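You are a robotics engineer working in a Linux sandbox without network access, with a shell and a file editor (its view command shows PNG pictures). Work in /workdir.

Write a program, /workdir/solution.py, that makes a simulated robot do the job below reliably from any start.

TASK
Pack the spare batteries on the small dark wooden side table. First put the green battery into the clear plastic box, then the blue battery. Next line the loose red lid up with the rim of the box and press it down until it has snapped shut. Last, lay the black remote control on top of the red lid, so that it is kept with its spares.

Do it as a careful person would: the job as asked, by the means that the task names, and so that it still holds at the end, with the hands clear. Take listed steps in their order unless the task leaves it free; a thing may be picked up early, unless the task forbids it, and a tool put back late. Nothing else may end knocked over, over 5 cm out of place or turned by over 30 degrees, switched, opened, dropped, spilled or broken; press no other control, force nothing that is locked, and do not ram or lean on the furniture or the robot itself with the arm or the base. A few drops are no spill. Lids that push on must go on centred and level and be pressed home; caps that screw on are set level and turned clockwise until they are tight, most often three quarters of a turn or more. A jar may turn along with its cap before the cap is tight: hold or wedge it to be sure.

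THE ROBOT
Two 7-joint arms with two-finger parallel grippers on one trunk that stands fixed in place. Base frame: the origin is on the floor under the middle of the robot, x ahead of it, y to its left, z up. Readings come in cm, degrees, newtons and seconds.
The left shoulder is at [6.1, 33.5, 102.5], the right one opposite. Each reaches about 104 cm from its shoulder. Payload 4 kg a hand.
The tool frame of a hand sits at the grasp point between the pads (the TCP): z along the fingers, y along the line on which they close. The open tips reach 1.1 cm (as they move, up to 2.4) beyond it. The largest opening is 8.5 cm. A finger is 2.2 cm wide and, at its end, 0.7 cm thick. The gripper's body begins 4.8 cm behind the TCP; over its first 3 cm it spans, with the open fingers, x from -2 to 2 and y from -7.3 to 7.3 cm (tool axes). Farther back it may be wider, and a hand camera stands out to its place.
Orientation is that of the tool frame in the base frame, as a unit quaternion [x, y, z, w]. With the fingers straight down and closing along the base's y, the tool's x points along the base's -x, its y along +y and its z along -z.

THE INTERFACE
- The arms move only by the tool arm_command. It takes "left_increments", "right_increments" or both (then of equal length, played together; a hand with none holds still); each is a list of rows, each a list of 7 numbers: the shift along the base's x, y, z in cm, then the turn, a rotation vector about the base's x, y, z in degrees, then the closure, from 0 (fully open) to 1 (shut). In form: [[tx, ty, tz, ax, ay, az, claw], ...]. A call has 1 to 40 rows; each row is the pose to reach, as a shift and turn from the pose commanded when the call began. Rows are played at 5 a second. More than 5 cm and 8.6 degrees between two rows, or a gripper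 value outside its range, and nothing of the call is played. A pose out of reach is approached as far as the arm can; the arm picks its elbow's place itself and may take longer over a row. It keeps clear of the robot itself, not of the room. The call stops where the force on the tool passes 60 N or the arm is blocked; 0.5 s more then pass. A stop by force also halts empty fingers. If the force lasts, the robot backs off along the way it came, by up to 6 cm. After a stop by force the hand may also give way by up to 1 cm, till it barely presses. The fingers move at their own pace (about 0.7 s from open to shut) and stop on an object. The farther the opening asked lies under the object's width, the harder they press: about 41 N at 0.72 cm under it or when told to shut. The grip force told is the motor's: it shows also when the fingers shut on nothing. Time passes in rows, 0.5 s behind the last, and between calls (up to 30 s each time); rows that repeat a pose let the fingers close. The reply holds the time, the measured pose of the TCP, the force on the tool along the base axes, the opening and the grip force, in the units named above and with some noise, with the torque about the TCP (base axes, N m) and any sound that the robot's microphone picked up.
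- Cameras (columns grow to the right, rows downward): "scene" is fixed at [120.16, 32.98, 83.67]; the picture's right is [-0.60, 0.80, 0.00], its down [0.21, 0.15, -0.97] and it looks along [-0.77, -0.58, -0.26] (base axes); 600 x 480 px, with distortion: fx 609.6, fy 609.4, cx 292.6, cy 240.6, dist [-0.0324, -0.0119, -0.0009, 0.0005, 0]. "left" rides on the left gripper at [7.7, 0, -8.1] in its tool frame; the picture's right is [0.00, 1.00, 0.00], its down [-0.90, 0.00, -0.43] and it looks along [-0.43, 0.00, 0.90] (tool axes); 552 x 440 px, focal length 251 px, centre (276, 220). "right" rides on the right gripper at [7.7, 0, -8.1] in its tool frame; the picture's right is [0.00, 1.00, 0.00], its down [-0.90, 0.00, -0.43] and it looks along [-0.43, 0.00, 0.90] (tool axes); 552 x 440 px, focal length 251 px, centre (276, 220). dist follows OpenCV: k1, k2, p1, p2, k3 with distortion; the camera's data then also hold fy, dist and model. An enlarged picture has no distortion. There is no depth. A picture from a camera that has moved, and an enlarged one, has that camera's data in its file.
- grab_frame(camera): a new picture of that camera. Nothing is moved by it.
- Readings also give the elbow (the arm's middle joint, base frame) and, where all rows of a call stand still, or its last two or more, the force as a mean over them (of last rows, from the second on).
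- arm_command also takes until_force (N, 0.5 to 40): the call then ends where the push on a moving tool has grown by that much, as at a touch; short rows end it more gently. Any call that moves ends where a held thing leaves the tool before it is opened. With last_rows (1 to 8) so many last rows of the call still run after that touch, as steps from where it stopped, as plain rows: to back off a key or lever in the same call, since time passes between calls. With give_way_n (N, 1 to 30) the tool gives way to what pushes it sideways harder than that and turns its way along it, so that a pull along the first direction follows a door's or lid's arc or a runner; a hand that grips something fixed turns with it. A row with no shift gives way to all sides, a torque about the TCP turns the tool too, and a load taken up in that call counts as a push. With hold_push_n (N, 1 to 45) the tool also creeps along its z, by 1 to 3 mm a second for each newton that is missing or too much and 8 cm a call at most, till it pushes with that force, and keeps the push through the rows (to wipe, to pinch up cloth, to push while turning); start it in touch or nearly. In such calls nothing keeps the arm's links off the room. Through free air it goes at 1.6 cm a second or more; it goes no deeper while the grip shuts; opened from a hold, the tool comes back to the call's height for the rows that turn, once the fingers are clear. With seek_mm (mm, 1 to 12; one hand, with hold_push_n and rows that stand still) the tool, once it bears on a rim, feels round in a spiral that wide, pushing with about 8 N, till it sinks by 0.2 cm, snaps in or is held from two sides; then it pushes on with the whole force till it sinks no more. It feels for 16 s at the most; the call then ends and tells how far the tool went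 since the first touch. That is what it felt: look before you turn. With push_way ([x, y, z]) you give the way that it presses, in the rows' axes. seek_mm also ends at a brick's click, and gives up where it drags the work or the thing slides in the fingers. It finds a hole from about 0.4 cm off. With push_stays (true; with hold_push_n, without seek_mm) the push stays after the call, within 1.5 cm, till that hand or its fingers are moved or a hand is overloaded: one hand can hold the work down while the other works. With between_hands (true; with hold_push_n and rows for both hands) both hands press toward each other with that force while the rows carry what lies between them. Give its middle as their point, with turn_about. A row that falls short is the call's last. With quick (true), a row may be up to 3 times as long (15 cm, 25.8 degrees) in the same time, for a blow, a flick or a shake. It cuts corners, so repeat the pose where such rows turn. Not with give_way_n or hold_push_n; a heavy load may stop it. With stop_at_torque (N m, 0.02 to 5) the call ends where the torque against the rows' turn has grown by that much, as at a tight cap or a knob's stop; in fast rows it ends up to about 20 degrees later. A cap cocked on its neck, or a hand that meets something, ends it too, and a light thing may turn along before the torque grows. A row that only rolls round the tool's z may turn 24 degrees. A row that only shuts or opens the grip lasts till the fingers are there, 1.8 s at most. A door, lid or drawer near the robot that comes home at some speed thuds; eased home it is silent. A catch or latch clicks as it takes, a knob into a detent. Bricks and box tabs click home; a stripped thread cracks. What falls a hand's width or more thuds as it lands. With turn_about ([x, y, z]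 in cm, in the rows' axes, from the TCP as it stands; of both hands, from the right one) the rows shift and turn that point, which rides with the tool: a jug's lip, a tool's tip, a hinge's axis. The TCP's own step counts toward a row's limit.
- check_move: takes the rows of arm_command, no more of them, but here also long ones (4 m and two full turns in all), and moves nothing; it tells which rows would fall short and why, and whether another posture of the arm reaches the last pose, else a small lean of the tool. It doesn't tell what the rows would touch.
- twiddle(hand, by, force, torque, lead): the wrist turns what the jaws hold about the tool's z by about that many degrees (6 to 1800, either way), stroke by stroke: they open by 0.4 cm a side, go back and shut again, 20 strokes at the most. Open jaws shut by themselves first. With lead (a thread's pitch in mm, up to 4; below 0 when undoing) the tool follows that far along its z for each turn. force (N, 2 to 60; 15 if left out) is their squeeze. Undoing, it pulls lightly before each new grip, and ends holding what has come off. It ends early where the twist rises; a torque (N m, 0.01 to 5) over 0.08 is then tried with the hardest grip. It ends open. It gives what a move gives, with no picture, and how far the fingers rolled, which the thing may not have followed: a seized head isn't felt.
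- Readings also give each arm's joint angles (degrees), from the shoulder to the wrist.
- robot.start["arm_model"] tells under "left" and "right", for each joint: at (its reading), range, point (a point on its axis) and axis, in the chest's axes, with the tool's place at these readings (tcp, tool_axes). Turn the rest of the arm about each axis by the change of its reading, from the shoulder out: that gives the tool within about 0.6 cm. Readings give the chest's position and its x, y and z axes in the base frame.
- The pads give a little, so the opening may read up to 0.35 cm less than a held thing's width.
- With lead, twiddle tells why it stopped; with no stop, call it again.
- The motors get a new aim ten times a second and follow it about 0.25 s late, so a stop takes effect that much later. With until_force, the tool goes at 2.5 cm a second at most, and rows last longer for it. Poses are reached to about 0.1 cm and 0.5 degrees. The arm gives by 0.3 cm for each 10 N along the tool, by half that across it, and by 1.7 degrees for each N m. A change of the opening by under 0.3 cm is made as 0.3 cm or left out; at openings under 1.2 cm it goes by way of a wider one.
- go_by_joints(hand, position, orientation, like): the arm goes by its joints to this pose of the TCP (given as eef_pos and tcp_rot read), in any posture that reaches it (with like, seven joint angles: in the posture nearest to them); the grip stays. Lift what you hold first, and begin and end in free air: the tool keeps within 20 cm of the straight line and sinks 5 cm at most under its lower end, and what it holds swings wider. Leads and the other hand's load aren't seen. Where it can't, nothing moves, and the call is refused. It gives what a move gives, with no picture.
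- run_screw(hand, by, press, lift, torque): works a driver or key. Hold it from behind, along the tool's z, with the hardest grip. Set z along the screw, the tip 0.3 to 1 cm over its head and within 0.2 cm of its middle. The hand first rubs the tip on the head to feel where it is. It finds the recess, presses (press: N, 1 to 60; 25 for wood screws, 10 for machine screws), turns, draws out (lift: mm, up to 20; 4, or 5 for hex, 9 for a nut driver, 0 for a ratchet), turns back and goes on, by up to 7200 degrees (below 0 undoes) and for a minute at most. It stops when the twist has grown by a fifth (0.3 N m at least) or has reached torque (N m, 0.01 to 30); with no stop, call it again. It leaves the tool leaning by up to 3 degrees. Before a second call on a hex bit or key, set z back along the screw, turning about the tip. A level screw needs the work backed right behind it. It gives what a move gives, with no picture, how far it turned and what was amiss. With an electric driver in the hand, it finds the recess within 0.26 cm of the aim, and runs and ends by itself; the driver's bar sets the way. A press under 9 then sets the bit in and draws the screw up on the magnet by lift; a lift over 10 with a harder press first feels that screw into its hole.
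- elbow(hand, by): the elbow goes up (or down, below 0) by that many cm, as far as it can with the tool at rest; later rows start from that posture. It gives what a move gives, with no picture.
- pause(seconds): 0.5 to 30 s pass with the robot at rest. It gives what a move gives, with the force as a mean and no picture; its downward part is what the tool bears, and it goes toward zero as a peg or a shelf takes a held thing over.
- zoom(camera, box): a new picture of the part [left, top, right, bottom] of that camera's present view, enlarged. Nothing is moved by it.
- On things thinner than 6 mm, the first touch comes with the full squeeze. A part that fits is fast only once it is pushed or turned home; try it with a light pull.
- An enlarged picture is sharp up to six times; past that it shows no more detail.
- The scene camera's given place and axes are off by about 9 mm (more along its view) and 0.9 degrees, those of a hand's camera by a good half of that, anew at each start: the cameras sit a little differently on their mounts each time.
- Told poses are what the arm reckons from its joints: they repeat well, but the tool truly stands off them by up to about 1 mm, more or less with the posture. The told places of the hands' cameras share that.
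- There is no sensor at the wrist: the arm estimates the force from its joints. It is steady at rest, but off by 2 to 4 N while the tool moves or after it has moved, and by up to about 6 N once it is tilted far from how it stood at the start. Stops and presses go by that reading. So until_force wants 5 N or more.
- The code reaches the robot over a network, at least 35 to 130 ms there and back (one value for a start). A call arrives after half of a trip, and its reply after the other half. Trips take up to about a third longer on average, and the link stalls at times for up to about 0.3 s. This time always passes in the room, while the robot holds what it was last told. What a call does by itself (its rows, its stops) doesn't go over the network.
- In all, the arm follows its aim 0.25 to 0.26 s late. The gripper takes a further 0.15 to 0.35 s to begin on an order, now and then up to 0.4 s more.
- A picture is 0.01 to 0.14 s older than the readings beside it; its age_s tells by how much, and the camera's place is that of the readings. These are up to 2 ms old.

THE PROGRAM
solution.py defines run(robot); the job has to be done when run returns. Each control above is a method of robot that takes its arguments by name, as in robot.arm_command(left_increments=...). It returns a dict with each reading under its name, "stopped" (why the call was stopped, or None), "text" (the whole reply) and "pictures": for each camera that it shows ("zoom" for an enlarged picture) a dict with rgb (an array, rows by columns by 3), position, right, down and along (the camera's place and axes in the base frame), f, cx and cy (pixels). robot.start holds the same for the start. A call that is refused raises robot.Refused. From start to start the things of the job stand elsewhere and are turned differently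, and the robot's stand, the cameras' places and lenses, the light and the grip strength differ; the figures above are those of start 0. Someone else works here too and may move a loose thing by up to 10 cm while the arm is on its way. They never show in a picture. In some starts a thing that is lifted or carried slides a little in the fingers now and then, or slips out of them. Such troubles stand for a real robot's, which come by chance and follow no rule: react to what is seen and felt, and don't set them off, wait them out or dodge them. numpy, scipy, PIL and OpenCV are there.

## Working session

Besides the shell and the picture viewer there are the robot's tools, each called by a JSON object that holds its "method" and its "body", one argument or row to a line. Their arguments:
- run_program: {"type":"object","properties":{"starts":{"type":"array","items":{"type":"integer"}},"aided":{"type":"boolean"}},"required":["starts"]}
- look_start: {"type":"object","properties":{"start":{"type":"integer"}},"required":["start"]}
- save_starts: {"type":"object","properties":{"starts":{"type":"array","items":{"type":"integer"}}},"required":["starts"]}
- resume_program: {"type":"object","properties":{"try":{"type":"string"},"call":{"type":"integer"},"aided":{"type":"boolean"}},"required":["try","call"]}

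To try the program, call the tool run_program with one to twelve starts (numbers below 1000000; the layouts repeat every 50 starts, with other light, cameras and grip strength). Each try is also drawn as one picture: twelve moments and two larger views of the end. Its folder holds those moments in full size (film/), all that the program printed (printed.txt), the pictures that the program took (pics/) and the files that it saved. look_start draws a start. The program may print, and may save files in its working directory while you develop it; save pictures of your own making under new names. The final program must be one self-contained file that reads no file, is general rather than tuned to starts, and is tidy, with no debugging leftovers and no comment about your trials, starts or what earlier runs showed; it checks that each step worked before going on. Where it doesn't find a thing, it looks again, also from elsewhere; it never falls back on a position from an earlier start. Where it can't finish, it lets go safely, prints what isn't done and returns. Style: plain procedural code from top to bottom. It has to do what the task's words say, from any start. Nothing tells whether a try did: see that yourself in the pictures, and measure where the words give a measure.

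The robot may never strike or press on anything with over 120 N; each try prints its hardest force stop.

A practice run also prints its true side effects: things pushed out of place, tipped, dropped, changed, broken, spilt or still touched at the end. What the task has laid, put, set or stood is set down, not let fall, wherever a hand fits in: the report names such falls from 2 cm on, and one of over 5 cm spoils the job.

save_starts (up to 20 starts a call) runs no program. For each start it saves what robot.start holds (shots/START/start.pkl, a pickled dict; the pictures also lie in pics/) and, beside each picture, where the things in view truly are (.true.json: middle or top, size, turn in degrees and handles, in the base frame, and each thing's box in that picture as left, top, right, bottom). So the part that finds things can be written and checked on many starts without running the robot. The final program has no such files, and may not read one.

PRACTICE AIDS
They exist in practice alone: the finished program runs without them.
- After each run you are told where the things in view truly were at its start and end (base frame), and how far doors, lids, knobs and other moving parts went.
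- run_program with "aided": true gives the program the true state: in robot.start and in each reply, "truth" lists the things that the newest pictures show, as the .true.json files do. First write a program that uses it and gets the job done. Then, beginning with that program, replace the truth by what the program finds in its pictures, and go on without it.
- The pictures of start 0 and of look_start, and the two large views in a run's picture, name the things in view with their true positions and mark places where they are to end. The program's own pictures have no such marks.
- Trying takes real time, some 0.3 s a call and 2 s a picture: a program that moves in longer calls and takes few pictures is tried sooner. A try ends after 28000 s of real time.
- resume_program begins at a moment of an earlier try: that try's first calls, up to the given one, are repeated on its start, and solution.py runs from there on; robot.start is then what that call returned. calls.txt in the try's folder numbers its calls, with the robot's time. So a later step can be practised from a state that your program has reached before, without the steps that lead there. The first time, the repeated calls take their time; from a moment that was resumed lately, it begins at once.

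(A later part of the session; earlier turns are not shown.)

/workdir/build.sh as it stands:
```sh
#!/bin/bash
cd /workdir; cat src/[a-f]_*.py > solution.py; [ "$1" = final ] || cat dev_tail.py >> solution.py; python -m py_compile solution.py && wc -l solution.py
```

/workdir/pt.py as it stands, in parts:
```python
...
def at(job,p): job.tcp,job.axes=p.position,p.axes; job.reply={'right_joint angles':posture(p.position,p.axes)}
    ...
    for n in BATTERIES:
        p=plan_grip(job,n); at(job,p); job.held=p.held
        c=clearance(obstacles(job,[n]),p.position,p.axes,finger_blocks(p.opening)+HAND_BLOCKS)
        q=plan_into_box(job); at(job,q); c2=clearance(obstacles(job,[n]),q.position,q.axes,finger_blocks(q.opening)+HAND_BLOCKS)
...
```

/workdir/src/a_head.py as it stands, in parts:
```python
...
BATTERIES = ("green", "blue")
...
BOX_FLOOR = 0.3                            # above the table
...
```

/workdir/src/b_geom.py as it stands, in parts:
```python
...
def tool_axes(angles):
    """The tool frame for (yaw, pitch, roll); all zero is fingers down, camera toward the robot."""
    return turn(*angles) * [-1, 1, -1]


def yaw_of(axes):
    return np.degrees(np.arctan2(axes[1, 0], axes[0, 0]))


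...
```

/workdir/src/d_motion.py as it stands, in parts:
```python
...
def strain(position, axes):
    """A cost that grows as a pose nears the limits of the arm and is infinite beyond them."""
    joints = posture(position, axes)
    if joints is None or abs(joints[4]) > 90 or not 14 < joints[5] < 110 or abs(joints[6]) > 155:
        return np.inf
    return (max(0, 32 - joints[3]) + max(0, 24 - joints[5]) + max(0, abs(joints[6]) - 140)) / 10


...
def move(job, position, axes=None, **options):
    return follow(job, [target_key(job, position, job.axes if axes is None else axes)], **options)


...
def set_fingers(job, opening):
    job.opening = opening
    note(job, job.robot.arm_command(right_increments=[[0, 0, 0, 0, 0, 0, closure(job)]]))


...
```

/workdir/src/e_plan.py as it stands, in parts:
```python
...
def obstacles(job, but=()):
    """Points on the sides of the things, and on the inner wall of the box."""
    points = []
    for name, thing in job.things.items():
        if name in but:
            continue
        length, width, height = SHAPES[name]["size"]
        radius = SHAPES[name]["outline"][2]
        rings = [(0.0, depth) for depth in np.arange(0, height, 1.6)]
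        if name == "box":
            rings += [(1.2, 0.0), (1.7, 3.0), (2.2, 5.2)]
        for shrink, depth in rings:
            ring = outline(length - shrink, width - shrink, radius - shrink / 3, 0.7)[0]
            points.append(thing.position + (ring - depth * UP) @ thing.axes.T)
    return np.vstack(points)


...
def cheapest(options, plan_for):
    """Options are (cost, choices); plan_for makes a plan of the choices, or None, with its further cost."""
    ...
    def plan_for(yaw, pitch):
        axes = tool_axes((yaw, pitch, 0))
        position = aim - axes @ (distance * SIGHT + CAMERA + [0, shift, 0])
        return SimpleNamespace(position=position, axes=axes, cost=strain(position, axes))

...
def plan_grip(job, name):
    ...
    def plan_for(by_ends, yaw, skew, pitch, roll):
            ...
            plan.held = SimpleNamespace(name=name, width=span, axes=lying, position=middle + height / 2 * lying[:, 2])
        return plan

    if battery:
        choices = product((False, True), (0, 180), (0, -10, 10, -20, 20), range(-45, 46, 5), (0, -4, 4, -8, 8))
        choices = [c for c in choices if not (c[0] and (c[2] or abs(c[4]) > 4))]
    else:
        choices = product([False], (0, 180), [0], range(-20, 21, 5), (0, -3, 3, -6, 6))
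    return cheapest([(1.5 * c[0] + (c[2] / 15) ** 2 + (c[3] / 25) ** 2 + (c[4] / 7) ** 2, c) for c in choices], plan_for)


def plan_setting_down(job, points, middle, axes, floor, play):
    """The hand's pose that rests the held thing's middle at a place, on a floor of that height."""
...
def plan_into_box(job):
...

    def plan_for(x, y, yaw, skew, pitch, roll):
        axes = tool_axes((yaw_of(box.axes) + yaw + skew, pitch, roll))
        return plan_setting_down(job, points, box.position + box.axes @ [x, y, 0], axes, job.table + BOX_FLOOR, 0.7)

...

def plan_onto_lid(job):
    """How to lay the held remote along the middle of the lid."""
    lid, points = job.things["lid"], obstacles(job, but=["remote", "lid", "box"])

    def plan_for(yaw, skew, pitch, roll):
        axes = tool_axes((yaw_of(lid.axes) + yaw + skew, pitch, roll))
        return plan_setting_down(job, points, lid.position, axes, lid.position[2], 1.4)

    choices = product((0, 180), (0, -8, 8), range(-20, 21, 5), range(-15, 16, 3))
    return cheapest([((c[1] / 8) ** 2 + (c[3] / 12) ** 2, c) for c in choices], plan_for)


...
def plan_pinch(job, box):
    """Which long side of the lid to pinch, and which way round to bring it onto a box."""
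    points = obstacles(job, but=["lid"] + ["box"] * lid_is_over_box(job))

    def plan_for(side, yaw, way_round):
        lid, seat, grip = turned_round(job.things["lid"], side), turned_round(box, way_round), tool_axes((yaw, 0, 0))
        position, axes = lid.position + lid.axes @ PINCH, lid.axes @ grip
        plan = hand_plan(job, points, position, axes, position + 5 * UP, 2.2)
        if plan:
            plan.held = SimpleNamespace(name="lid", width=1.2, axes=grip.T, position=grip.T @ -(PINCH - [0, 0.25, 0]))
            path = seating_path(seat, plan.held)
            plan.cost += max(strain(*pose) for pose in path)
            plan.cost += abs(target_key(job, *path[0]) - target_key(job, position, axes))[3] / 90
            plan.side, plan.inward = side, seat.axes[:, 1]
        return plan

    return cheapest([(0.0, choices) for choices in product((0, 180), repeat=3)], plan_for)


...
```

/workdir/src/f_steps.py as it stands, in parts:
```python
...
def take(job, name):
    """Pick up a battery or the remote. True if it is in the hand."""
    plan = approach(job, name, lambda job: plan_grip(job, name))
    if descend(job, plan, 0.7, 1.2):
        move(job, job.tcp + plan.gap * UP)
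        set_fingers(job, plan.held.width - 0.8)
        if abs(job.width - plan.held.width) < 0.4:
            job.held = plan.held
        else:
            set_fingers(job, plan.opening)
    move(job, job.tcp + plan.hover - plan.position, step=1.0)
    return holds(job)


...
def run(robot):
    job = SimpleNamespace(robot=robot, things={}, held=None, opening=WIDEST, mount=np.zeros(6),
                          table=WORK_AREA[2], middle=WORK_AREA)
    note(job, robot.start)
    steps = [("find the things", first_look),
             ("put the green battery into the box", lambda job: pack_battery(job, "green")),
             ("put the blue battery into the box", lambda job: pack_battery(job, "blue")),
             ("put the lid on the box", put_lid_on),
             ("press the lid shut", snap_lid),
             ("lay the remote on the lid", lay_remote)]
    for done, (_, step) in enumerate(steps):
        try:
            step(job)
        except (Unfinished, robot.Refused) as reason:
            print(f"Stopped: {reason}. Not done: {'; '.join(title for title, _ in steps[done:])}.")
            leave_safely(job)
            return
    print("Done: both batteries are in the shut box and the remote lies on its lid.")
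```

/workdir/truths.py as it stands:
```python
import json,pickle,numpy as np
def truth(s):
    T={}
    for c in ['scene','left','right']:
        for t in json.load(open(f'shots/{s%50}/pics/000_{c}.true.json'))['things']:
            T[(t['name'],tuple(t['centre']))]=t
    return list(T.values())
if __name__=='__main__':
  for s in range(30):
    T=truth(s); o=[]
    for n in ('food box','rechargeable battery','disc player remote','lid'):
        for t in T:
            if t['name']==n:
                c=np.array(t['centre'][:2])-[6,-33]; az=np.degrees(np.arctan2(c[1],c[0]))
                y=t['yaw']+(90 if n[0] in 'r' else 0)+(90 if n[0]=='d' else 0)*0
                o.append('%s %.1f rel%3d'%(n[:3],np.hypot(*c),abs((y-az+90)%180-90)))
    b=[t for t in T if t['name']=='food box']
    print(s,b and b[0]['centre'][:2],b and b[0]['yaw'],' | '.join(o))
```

```bash
cd /workdir && wc -l src/*.py dev_tail.py; sed -i 's|points = obstacles(job, but=\["lid"\] + \["box"\] \* lid_is_over_box(job))|points = obstacles(job, but=["lid", "box"] if lid_is_over_box(job) else ["lid"])|' src/e_plan.py && time python pt.py "range(30)"
```

```text
   48 src/a_head.py
   53 src/b_geom.py
  197 src/c_vision.py
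  132 src/d_motion.py
  214 src/e_plan.py
  410 src/f_steps.py
   64 dev_tail.py
 1118 total
0 E 2.3[-175   20    0] c5.6 > 0.8[172  16   0] c1.1 [-0. -1.] | E 1.6[167   0   0] c2.4 > 8.4[172   8  -7] c0.2 [0.7 1.3] | lid 1.2[90  0  0] by 0.0 | rem 0.1[159   0   0] > 1.4[82  0 -9] 4.1s
1 A 0.1[-174    5    0] c3.9 > 0.8[127   0   0] c1.4 [-0.8 -0.1] | A 0.4[180   0   0] c0.8 > 8.7[127   0   0] c0.3 [-0.7 -0. ] | lid 2.2[90  0  0] by 0.0 | rem 0.3[180   0   0] > 0.2[-143    0    0] 9.8s
2 E 1.6[180   5   0] c1.8 > 0.4[-166    8    0] c1.1 [ 0.  -1.1] | A 0.2[180   0   0] c0.8 > 8.1[-166   -8    0] c0.5 [0.  1.7] | lid 3.6[-90   0   0] by 0.0 | rem 0.1[180   0   0] > 0.4[104   0   0] 6.9s
3 E 3.8[180  35   0] c1.4 > 2.7[122  16  -7] c1.2 [-0.7  0.4] | A 0.6[145  10  -4] c1.3 > 17.7[122   8  -7] c-0.0 [ 0.8 -0.6] | lid 2.1[-90   0   0] by 2.5 | rem 0.5[180  10   0] > 0.2[-148   10    0] 5.5s
4 A 0.3[-144   10    0] c3.4 > 0.8[169   8   0] c1.2 [-0.8  0. ] | A 0.1[150   0   0] c1.0 > 8.5[169   0   0] c0.3 [-0.8  0. ] | lid 2.3[90  0  0] by 0.0 | rem 0.0[173   0   0] > 0.4[-101    0    0] 6.9s
5 A 2.2[178  30  -4] c7.6 > 2.3[165  16   0] c1.0 [-1.5 -0.2] | A 0.3[127   5   0] c3.2 > 5.3[165  16  -7] c0.5 [2.2 0.1] | lid 1.7[90  0  0] by 2.5 | rem 0.5[85  0  0] > 1.5[75  0 -9] 3.7s
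6 E 1.8[180  10   0] c1.8 > 0.6[96  0  0] c0.9 [-0.  -1.2] | A 0.5[180   0   0] c0.8 > 8.3[96  8  0] c0.5 [-0.   1.7] | lid 2.2[90  0  0] by 0.0 | rem 0.5[180   0   0] > 0.0[-174    0    0] 11.6s
7 A 1.1[-179    0   -4] c0.7 > 0.4[180   0   0] c1.3 [-0.8  0. ] | A 0.6[-157    0    0] c0.8 > 8.5[180   0   0] c0.4 [-0.8  0. ] | lid 2.6[90  0  0] by 0.0 | rem 0.0[180   0   0] > 0.4[90  0  0] 7.2s
8 A 0.4[-90   0   0] c1.3 > 0.9[162   0   0] c1.3 [-0.8  0. ] | A 0.1[180   0   0] c4.3 > 8.5[162   0   0] c0.3 [-0.8  0. ] | lid 3.2[90  0  0] by 0.0 | rem 0.1[-171    0    0] > 0.3[-108    0    0] 7.7s
9 A 0.4[-169   15    0] c7.2 > 1.2[-105    8    0] c1.3 [-0.8  0.1] | A 0.4[-168    0    0] c3.1 > 8.7[-105    0    0] c0.3 [-0.8 -0. ] | lid 1.2[-90   0   0] by 0.0 | rem 0.3[-46   0   0] > 0.7[165   0   0] 9.6s
10 A 1.3[142  10  -4] c4.6 > 0.8[106   8   0] c1.2 [-0.8  0. ] | A 0.4[-177    0    0] c2.7 > 8.8[106   0   0] c0.3 [-0.7 -0. ] | lid 5.1[90  0  0] by 0.0 | rem 0.1[128   0   0] > 0.3[-164    0    0] 10.8s
11 E 2.4[-141   20    0] c9.7 > 0.3[-152    0    0] c1.1 [ 0.  -1.2] | A 0.3[-100    0    0] c3.8 > 8.1[-152    8    0] c0.5 [-0.   1.7] | lid 1.9[-90   0   0] by 0.0 | rem 0.3[-98   0   0] > 0.2[-62   0   0] 7.9s
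12 A 0.5[-90   5   0] c1.6 > 0.7[-64   0   0] c1.4 [-0.8  0.1] | A 0.5[-164    0    0] c1.9 > 8.8[116   0   0] c0.3 [-0.7 -0. ] | lid 2.2[90  0  0] by 0.0 | rem 0.2[161   0   0] > 0.2[-154    0    0] 10.3s
13 A 2.2[-100   20    4] c1.7 > 1.8[131  16  -7] c0.9 [-1.4  0.1] | A 0.4[180   5   0] c2.5 > 5.8[-49  -8   0] c0.4 [ 2.3 -0.2] | lid 1.6[-90   0   0] by 0.0 | rem 0.6[-170    0    0] > 1.2[-139    0    6] 6.7s
14 E 2.3[180  20   0] c1.8 > 0.5[-154    8    0] c0.9 [ 0.  -1.1] | A 0.2[-140    0    0] c0.8 > 10.9[-154    0    7] c0.5 [0.1 1.2] | lid 1.5[-90   0   0] by 0.0 | rem 0.2[180   0   0] > 0.4[116   0  -3] 5.6s
15 E 2.6[180  20  -4] c1.7 > 0.3[175   0   0] c1.2 [-0.   1.2] | A 1.0[180  10   4] c0.7 > 8.9[175  16   0] c0.6 [ 0.  -1.1] | lid 1.0[90  0  0] by 0.0 | rem 0.1[180   0   0] > 0.4[-95   0   0] 6.8s
16 E 1.8[180  10   0] c1.9 > 0.4[127   0   0] c0.9 [ 0.  -1.2] | A 0.1[109   0   0] c1.7 > 8.0[127   8   0] c0.5 [-0.   1.7] | lid 1.7[-90   0   0] by 0.0 | rem 0.3[180   0   0] > 0.2[-143    0    0] 10.6s
17 E 2.1[-143   15    0] c3.7 > 1.0[-87   0   7] c0.9 [ 0.7 -1.2] | A 0.2[-122    0    0] c1.0 > 8.7[-87   8   0] c0.5 [-1.5  1.7] | lid 1.1[-90   0   0] by 0.0 | rem 0.3[-147    0    0] > 0.4[-177    0    0] 7.4s
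18 E 3.8[180  35   0] c1.4 > 1.7[-161   24    0] c1.0 [-0.  -0.9] | A 0.9[-123   20    0] c3.5 > 19.1[-161   16    7] c-0.0 [-2.2  0.5] | lid 1.5[-90   0   0] by 2.0 | rem 0.1[-163    0    0] > 2.0[109   0  -9] 3.4s
19 A 0.8[-90  10   0] c3.7 > 1.1[171   8   0] c1.2 [ 0.8 -0. ] | A 0.1[155   0   0] c1.8 > 8.5[171   0   0] c0.3 [0.7 0. ] | lid 2.8[90  0  0] by 0.0 | rem 0.2[-144    0    0] > 0.2[-99   0   0] 8.2s
20 E 3.8[180  35   0] c1.4 > 1.6[-161   16    0] c0.8 [ 0.7 -0.4] | A 0.8[180  15  -4] c0.9 > 18.0[-161   16    0] c-0.1 [-0.8  0.6] | lid 1.4[-90   0   0] by 1.0 | rem 0.3[180  10   0] > 1.5[109  10  -9] 3.8s
21 E 2.0[180  15   0] c1.9 > 1.1[114   0  -7] c0.9 [0.7 1.2] | A 0.3[60  0  0] c3.4 > 8.8[114   8   0] c0.5 [-1.5 -1.7] | lid 1.4[90  0  0] by 0.0 | rem 0.4[180   0   0] > 0.5[-156    0    3] 7.3s
22 A 0.9[-90   5   4] c4.9 > 1.2[160   8   0] c1.1 [-0.8  0. ] | A 0.1[180   0   0] c4.7 > 9.9[160   8   0] c0.3 [-0.8  0.1] | lid 2.2[90  0  0] by 0.0 | rem 0.4[80  0  0] > 0.2[70  0 -3] 5.5s
23 A 0.4[-133    5    0] c4.6 > 1.0[161   8  -7] c1.2 [1.4 0. ] | A 1.2[74 10  4] c0.8 > 5.7[161  16   7] c0.4 [-2.2  0.1] | lid 2.3[90  0  0] by 0.0 | rem 0.5[78  0  0] > 0.5[71  0 -6] 5.1s
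24 A 0.8[-102   15    0] c1.0 > 1.8[171  16   0] c1.1 [0.8 0.6] | A 0.1[-177    0    0] c2.6 > 11.5[171  16   0] c0.3 [0.8 0.4] | lid 2.9[90  0  0] by 0.0 | rem 0.1[180   0   0] > 1.4[-99   0   9] 4.5s
25 E 2.0[180  15   0] c1.3 > 0.7[-114    8    0] c1.0 [ 0.  -1.1] | E 1.9[177   0   0] c0.9 > 3.2[-114    0    7] c0.6 [-0.7  1.2] | lid 1.4[-90   0   0] by 0.0 | rem 0.4[180   0   0] > 0.2[156   0  -3] 4.7s
26 E 1.6[180   0   0] c1.8 > 0.7[-101    8    0] c1.2 [-0.  -1.1] | E 1.6[-90   0   0] c0.9 > 1.5[-101    0    0] c0.7 [0.  1.2] | lid None by 8.0 | rem 0.4[180   0   0] > 0.1[169   0   0] 2.1s
27 A 2.2[-111   25    4] c8.1 > 2.1[180   8   0] c1.4 [-1.5  0.2] | A 0.4[99  0  0] c3.6 > 4.1[180   0   7] c0.5 [ 2.2 -0. ] | lid 2.7[-90   0   0] by 0.0 | rem 0.4[-108    0    0] > 0.1[-90   0   0] 9.3s
28 A 2.0[179  25  -4] c9.8 > 1.9[-157    8    0] c1.4 [-1.5  0.2] | A 0.2[-133    0    0] c4.0 > 3.8[-157    0    7] c0.5 [ 2.2 -0. ] | lid 3.2[-90   0   0] by 0.0 | rem 0.3[-104    0    0] > 0.2[-67   0   0] 7.8s
29 E 3.2[180  30   0] c5.3 > 1.5[151  16  -7] c1.2 [ 0.7 -1. ] | E 2.0[81 -5  0] c1.6 > 7.8[151   8  -7] c0.4 [0.7 0.7] | lid 1.4[90  0  0] by 0.5 | rem 0.2[168   0   0] > 1.9[-119    0    9] 4.5s
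real	3m26.074s
user	3m25.991s
sys	0m0.048s
```

```bash
cd /workdir && python - <<'E'
p='src/e_plan.py'; s=open(p).read()
s=s.replace('''            rings += [(1.2, 0.0), (1.7, 3.0), (2.2, 5.2)]
''','''            rings += [(1.2, 0.0), (1.7, 3.0), (2.2, 5.2)]
        elif name in BATTERIES:
            rings += [(1.0, 0.7)]
''').replace("radius - shrink / 3, 0.7)","max(0.1, radius - shrink / 3), 0.7)")
i=s.index("    def plan_for(x, y, yaw, skew"); j=s.index("def plan_onto_lid")
s=s[:i]+'''    def plan_for(x, y, yaw, pitch, roll):
        axes = tool_axes((yaw_of(box.axes) + yaw, pitch, roll))
        return plan_setting_down(job, points, box.position + box.axes @ [x, y, 0], axes, job.table + BOX_FLOOR, 0.7)

    def cost(x, y, yaw, pitch, roll):
        # Each battery goes to one side, to leave room for the other.
        aside, other = (y, x) if job.held.width > 3 else (x, y)
        return abs(abs(aside) - 2.0) * 1.5 + abs(other) * 0.3 + (pitch / 20) ** 2 + (roll / 12) ** 2

    choices = product(np.arange(-2.5, 2.6, 0.5), np.arange(-2.0, 2.1, 0.5), (90, 270), range(-24, 25, 8), range(-14, 15, 7))
    return cheapest([(cost(*choice), choice) for choice in choices], plan_for)


'''+s[j:]
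s=s.replace("[(1.5 * c[0] + (c[2]","[(1.5 * (c[0] != job.by_ends) * battery + (c[2]")
open(p,'w').write(s)
p='src/d_motion.py'; s=open(p).read()
s=s.replace("not 14 < joints[5] < 110","not 6 < joints[5] < 110").replace("max(0, 24 - joints[5])","max(0, 20 - joints[5])")
open(p,'w').write(s)
p='src/f_steps.py'; s=open(p).read()
s=s.replace("            job.held = plan.held\n        else:\n            set_fingers(job, plan.opening)\n    move(","            job.held, job.by_ends = plan.held, plan.held.width > 3\n        else:\n            set_fingers(job, plan.opening)\n    move(")
s=s.replace("held=None, opening","held=None, by_ends=False, opening")
open(p,'w').write(s)
p='pt.py'; s=open(p).read()
s=s.replace("held=None,","held=None,by_ends=False,").replace("at(job,p); job.held=p.held\n        c=","at(job,p); job.held=p.held; job.by_ends=p.held.width>3\n        c=")
open(p,'w').write(s)
E
python pt.py "[0,1,2,3,5,13,14,18,20,26,29]"; ./build.sh
```

```text
0 E 2.3[-175   20    0] c5.6 > 1.5[172  16   0] c0.9 [-0.  -1.3] | E 0.1[167   0   0] c2.4 > 6.4[172   8  -7] c0.4 [0.9 1.1] | lid 0.8[90  0  0] by 0.0 | rem 0.1[159   0   0] > 1.4[82  0 -9] 3.1s
1 A 0.1[-174    5    0] c3.9 > 0.8[127   0   7] c1.3 [-1.9 -0.1] | A 0.4[180   0   0] c0.8 > 1.4[127   0  -7] c0.7 [ 1.9 -0. ] | lid 1.8[90  0  0] by 0.0 | rem 0.3[180   0   0] > 0.2[-143    0    0] 1.4s
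2 E 1.6[180   5   0] c1.8 > 1.0[-166   -8    0] c1.0 [-0.   1.4] | E 0.4[-90   0   0] c2.5 > 1.3[-166    8    0] c0.9 [-0.  -1.4] | lid 2.8[-90   0   0] by 0.0 | rem 0.1[180   0   0] > 0.4[104   0   0] 1.1s
3 E 3.6[180  30  -4] c1.6 > 3.0[-58 -16   7] c0.9 [-0.4  1.8] | E 0.8[-125   10    0] c2.5 > 5.2[122   0 -14] c0.8 [-1.8 -1.5] | lid 2.1[-90   0   0] by 2.5 | rem 0.6[180  10   0] > 0.2[-148   10    0] 3.4s
5 A 2.2[178  30  -4] c7.6 > 2.1[165  16   0] c1.0 [-2.  -0.2] | A 0.3[127   5   0] c3.2 > 3.3[165  16  -7] c0.7 [ 1.9 -0.4] | lid 1.3[90  0  0] by 2.5 | rem 0.5[85  0  0] > 1.5[75  0 -9] 1.7s
13 A 2.2[-100   20    4] c1.7 > 1.8[131  16  -7] c0.9 [-1.9  0.1] | A 0.4[180   5   0] c2.5 > 4.5[-49  -8   0] c0.4 [ 2.  -0.2] | lid 1.2[-90   0   0] by 0.0 | rem 0.6[-170    0    0] > 1.2[-139    0    6] 4.0s
14 E 2.3[180  20   0] c1.8 > 1.6[-154   16    0] c0.9 [-0.  -1.3] | A 1.8[-140    0    0] c0.8 > 11.6[-154    0    7] c0.5 [-2.4  1. ] | lid 1.1[-90   0   0] by 0.0 | rem 0.2[180   0   0] > 0.4[116   0  -3] 4.6s
18 E 3.6[180  30  -4] c1.5 > 1.7[-161   24    0] c0.8 [ 0.  -1.7] | E 2.1[147  25  -4] c2.9 > 5.6[-161   16    0] c0.5 [0.  0.7] | lid 1.4[-90   0   0] by 2.0 | rem 0.1[-163    0    0] > 2.0[109   0  -9] 2.4s
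20 E 3.6[180  30  -4] c1.6 > 1.7[-161   24    0] c0.8 [ 0.  -1.7] | A 2.4[180  15  -4] c0.9 > 13.2[-161   16   -7] c0.3 [2.4 0.5] | lid 1.4[-90   0   0] by 1.0 | rem 0.3[180  10   0] > 1.5[109  10  -9] 2.8s
26 E 1.6[180   0   0] c1.8 > 1.4[-101    8    0] c0.9 [-0.  -1.4] | E 0.1[-90   0   0] c0.9 > 1.0[-101   -8    0] c0.9 [0.  1.4] | lid 1.9[-90   0   0] by 0.0 | rem 0.4[180   0   0] > 0.1[169   0   0] 2.0s
29 E 3.2[180  30   0] c5.3 > 1.7[151  24   0] c0.8 [ 0.  -1.7] | E 0.5[81 -5  0] c1.6 > 6.0[151   8  -7] c0.5 [0.9 0.6] | lid 1.4[90  0  0] by 0.5 | rem 0.2[168   0   0] > 1.9[-119    0    9] 3.4s
1121 solution.py
```

{"method": "run_program", "body": {
  "starts": [0,4,18],
  "aided": true
}}

```text
start 0: the program ran to its end; ended at 247 s after 164 calls; force stops 0; side effects: disc remote was dropped, not set down; picture: runs/020_start0/film.png
truly, at the start (base frame, cm): rechargeable battery middle [73.6, 0.4, 47.7], turned 5.0 degrees; food box middle [78.6, -19.6, 50.0], turned 82.0 degrees; rechargeable battery middle [69.2, -18.4, 47.7], turned -13.0 degrees; disc player remote middle [56.5, 4.0, 47.9], turned -111.0 degrees; lid middle [58.4, -15.0, 48.8], turned -90.0 degrees; disc player remote play button middle [60.8, 3.5, 49.0], slid to -0.0 (shut 0.0, open 0.2); disc player remote stop button middle [60.0, 1.4, 49.0], slid to -0.0 (shut 0.0, open 0.2); disc player remote eject button middle [63.1, 2.6, 49.0], slid to -0.0 (shut 0.0, open 0.2); coaster middle [80.9, 2.0, 47.2], turned -90.0 degrees; grey cushion middle [22.1, -48.0, 52.3]
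truly, at the end (base frame, cm): rechargeable battery middle [81.1, -19.9, 48.1], turned -6.0 degrees; food box middle [79.6, -19.6, 50.0], turned 83.0 degrees; rechargeable battery middle [78.7, -18.5, 48.1], turned -5.0 degrees; disc player remote middle [79.2, -16.2, 56.2], turned -93.0 degrees; lid middle [79.6, -19.6, 52.9], turned -97.0 degrees; disc player remote play button middle [82.8, -18.7, 57.3], slid to -0.0 (shut 0.0, open 0.2); disc player remote eject button middle [85.1, -19.4, 57.3], slid to -0.0 (shut 0.0, open 0.2); disc player remote stop button middle [82.8, -18.7, 55.1], slid to -0.0 (shut 0.0, open 0.2); coaster middle [80.9, 2.0, 47.2], turned -90.0 degrees
truly, parts that move: disc player remote play button slides from 0 (shut) to 2 (open) mm: -0 at the start, -0 to -0 on the way, -0 at the end; disc player remote stop button slides from 0 (shut) to 2 (open) mm: -0 at the start, -0 to -0 on the way, -0 at the end; disc player remote eject button slides from 0 (shut) to 2 (open) mm: -0 at the start, -0 to -0 on the way, -0 at the end
Stopped: I can't find the remote. Not done: lay the remote on the lid.

start 4: the program ran to its end; ended at 204 s after 136 calls; force stops 0; side effects: none; picture: runs/020_start4/film.png
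truly, at the start (base frame, cm): rechargeable battery middle [65.9, 5.8, 47.7], turned -54.0 degrees; food box middle [70.4, -15.5, 50.0], turned -101.0 degrees; rechargeable battery middle [56.3, -2.6, 47.7], turned 60.0 degrees; disc player remote middle [51.3, 5.1, 47.9], turned -97.0 degrees; lid middle [52.7, -15.0, 48.8], turned -90.0 degrees; disc player remote play button middle [55.6, 5.7, 49.0], slid to -0.0 (shut 0.0, open 0.2); disc player remote eject button middle [58.0, 5.4, 49.0], slid to -0.0 (shut 0.0, open 0.2); disc player remote stop button middle [55.3, 3.5, 49.0], slid to -0.0 (shut 0.0, open 0.2); coaster middle [75.2, 2.0, 47.2], turned -90.0 degrees
truly, at the end (base frame, cm): rechargeable battery middle [70.1, -13.5, 48.1], turned -98.0 degrees; food box middle [69.7, -15.5, 50.0], turned -100.0 degrees; rechargeable battery middle [69.7, -17.7, 48.1], turned 81.0 degrees; disc player remote middle [69.7, -15.6, 54.7], turned -10.0 degrees; lid middle [69.7, -15.5, 52.9], turned -100.0 degrees; disc player remote play button middle [69.4, -11.3, 55.8], slid to -0.0 (shut 0.0, open 0.2); disc player remote stop button middle [71.6, -11.7, 55.8], slid to -0.0 (shut 0.0, open 0.2); disc player remote eject button middle [69.8, -8.9, 55.8], slid to -0.0 (shut 0.0, open 0.2); coaster middle [75.2, 2.0, 47.2], turned -90.0 degrees
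truly, parts that move: disc player remote play button slides from 0 (shut) to 2 (open) mm: -0 at the start, -0 to -0 on the way, -0 at the end; disc player remote eject button slides from 0 (shut) to 2 (open) mm: -0 at the start, -0 to -0 on the way, -0 at the end; disc player remote stop button slides from 0 (shut) to 2 (open) mm: -0 at the start, -0 to -0 on the way, -0 at the end
Done: both batteries are in the shut box and the remote lies on its lid.

start 18: the program ran to its end; ended at 266 s after 181 calls; force stops 0; side effects: none; picture: runs/020_start18/film.png
truly, at the start (base frame, cm): rechargeable battery middle [78.6, 4.0, 47.7], turned 0.0 degrees; food box middle [81.9, -20.7, 50.0], turned 109.0 degrees; rechargeable battery middle [74.1, -0.4, 47.7], turned -33.0 degrees; disc player remote middle [60.7, 3.3, 47.9], turned -73.0 degrees; lid middle [63.6, -15.0, 48.8], turned -90.0 degrees; disc player remote play button middle [64.4, 5.6, 49.0], slid to -0.0 (shut 0.0, open 0.2); disc player remote eject button middle [66.7, 6.3, 49.0], slid to -0.0 (shut 0.0, open 0.2); disc player remote stop button middle [65.0, 3.5, 49.0], slid to -0.0 (shut 0.0, open 0.2); grey cushion middle [27.1, -48.0, 52.3]
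truly, at the end (base frame, cm): rechargeable battery middle [81.2, -19.4, 48.1], turned 23.0 degrees; food box middle [79.1, -20.4, 50.0], turned 114.0 degrees; rechargeable battery middle [79.7, -21.1, 48.1], turned 23.0 degrees; disc player remote middle [79.1, -20.5, 54.7], turned -157.0 degrees; lid middle [79.1, -20.4, 52.9], turned -66.0 degrees; disc player remote play button middle [81.8, -23.9, 55.8], slid to -0.0 (shut 0.0, open 0.2); disc player remote stop button middle [79.8, -24.7, 55.8], slid to -0.0 (shut 0.0, open 0.2); disc player remote eject button middle [82.8, -26.1, 55.8], slid to -0.0 (shut 0.0, open 0.2); coaster middle [86.1, 2.0, 47.2], turned -90.0 degrees
truly, parts that move: disc player remote play button slides from 0 (shut) to 2 (open) mm: -0 at the start, -0 to -0 on the way, -0 at the end; disc player remote eject button slides from 0 (shut) to 2 (open) mm: -0 at the start, -0 to -0 on the way, -0 at the end; disc player remote stop button slides from 0 (shut) to 2 (open) mm: -0 at the start, -0 to -0 on the way, -0 at the end
Done: both batteries are in the shut box and the remote lies on its lid.
```

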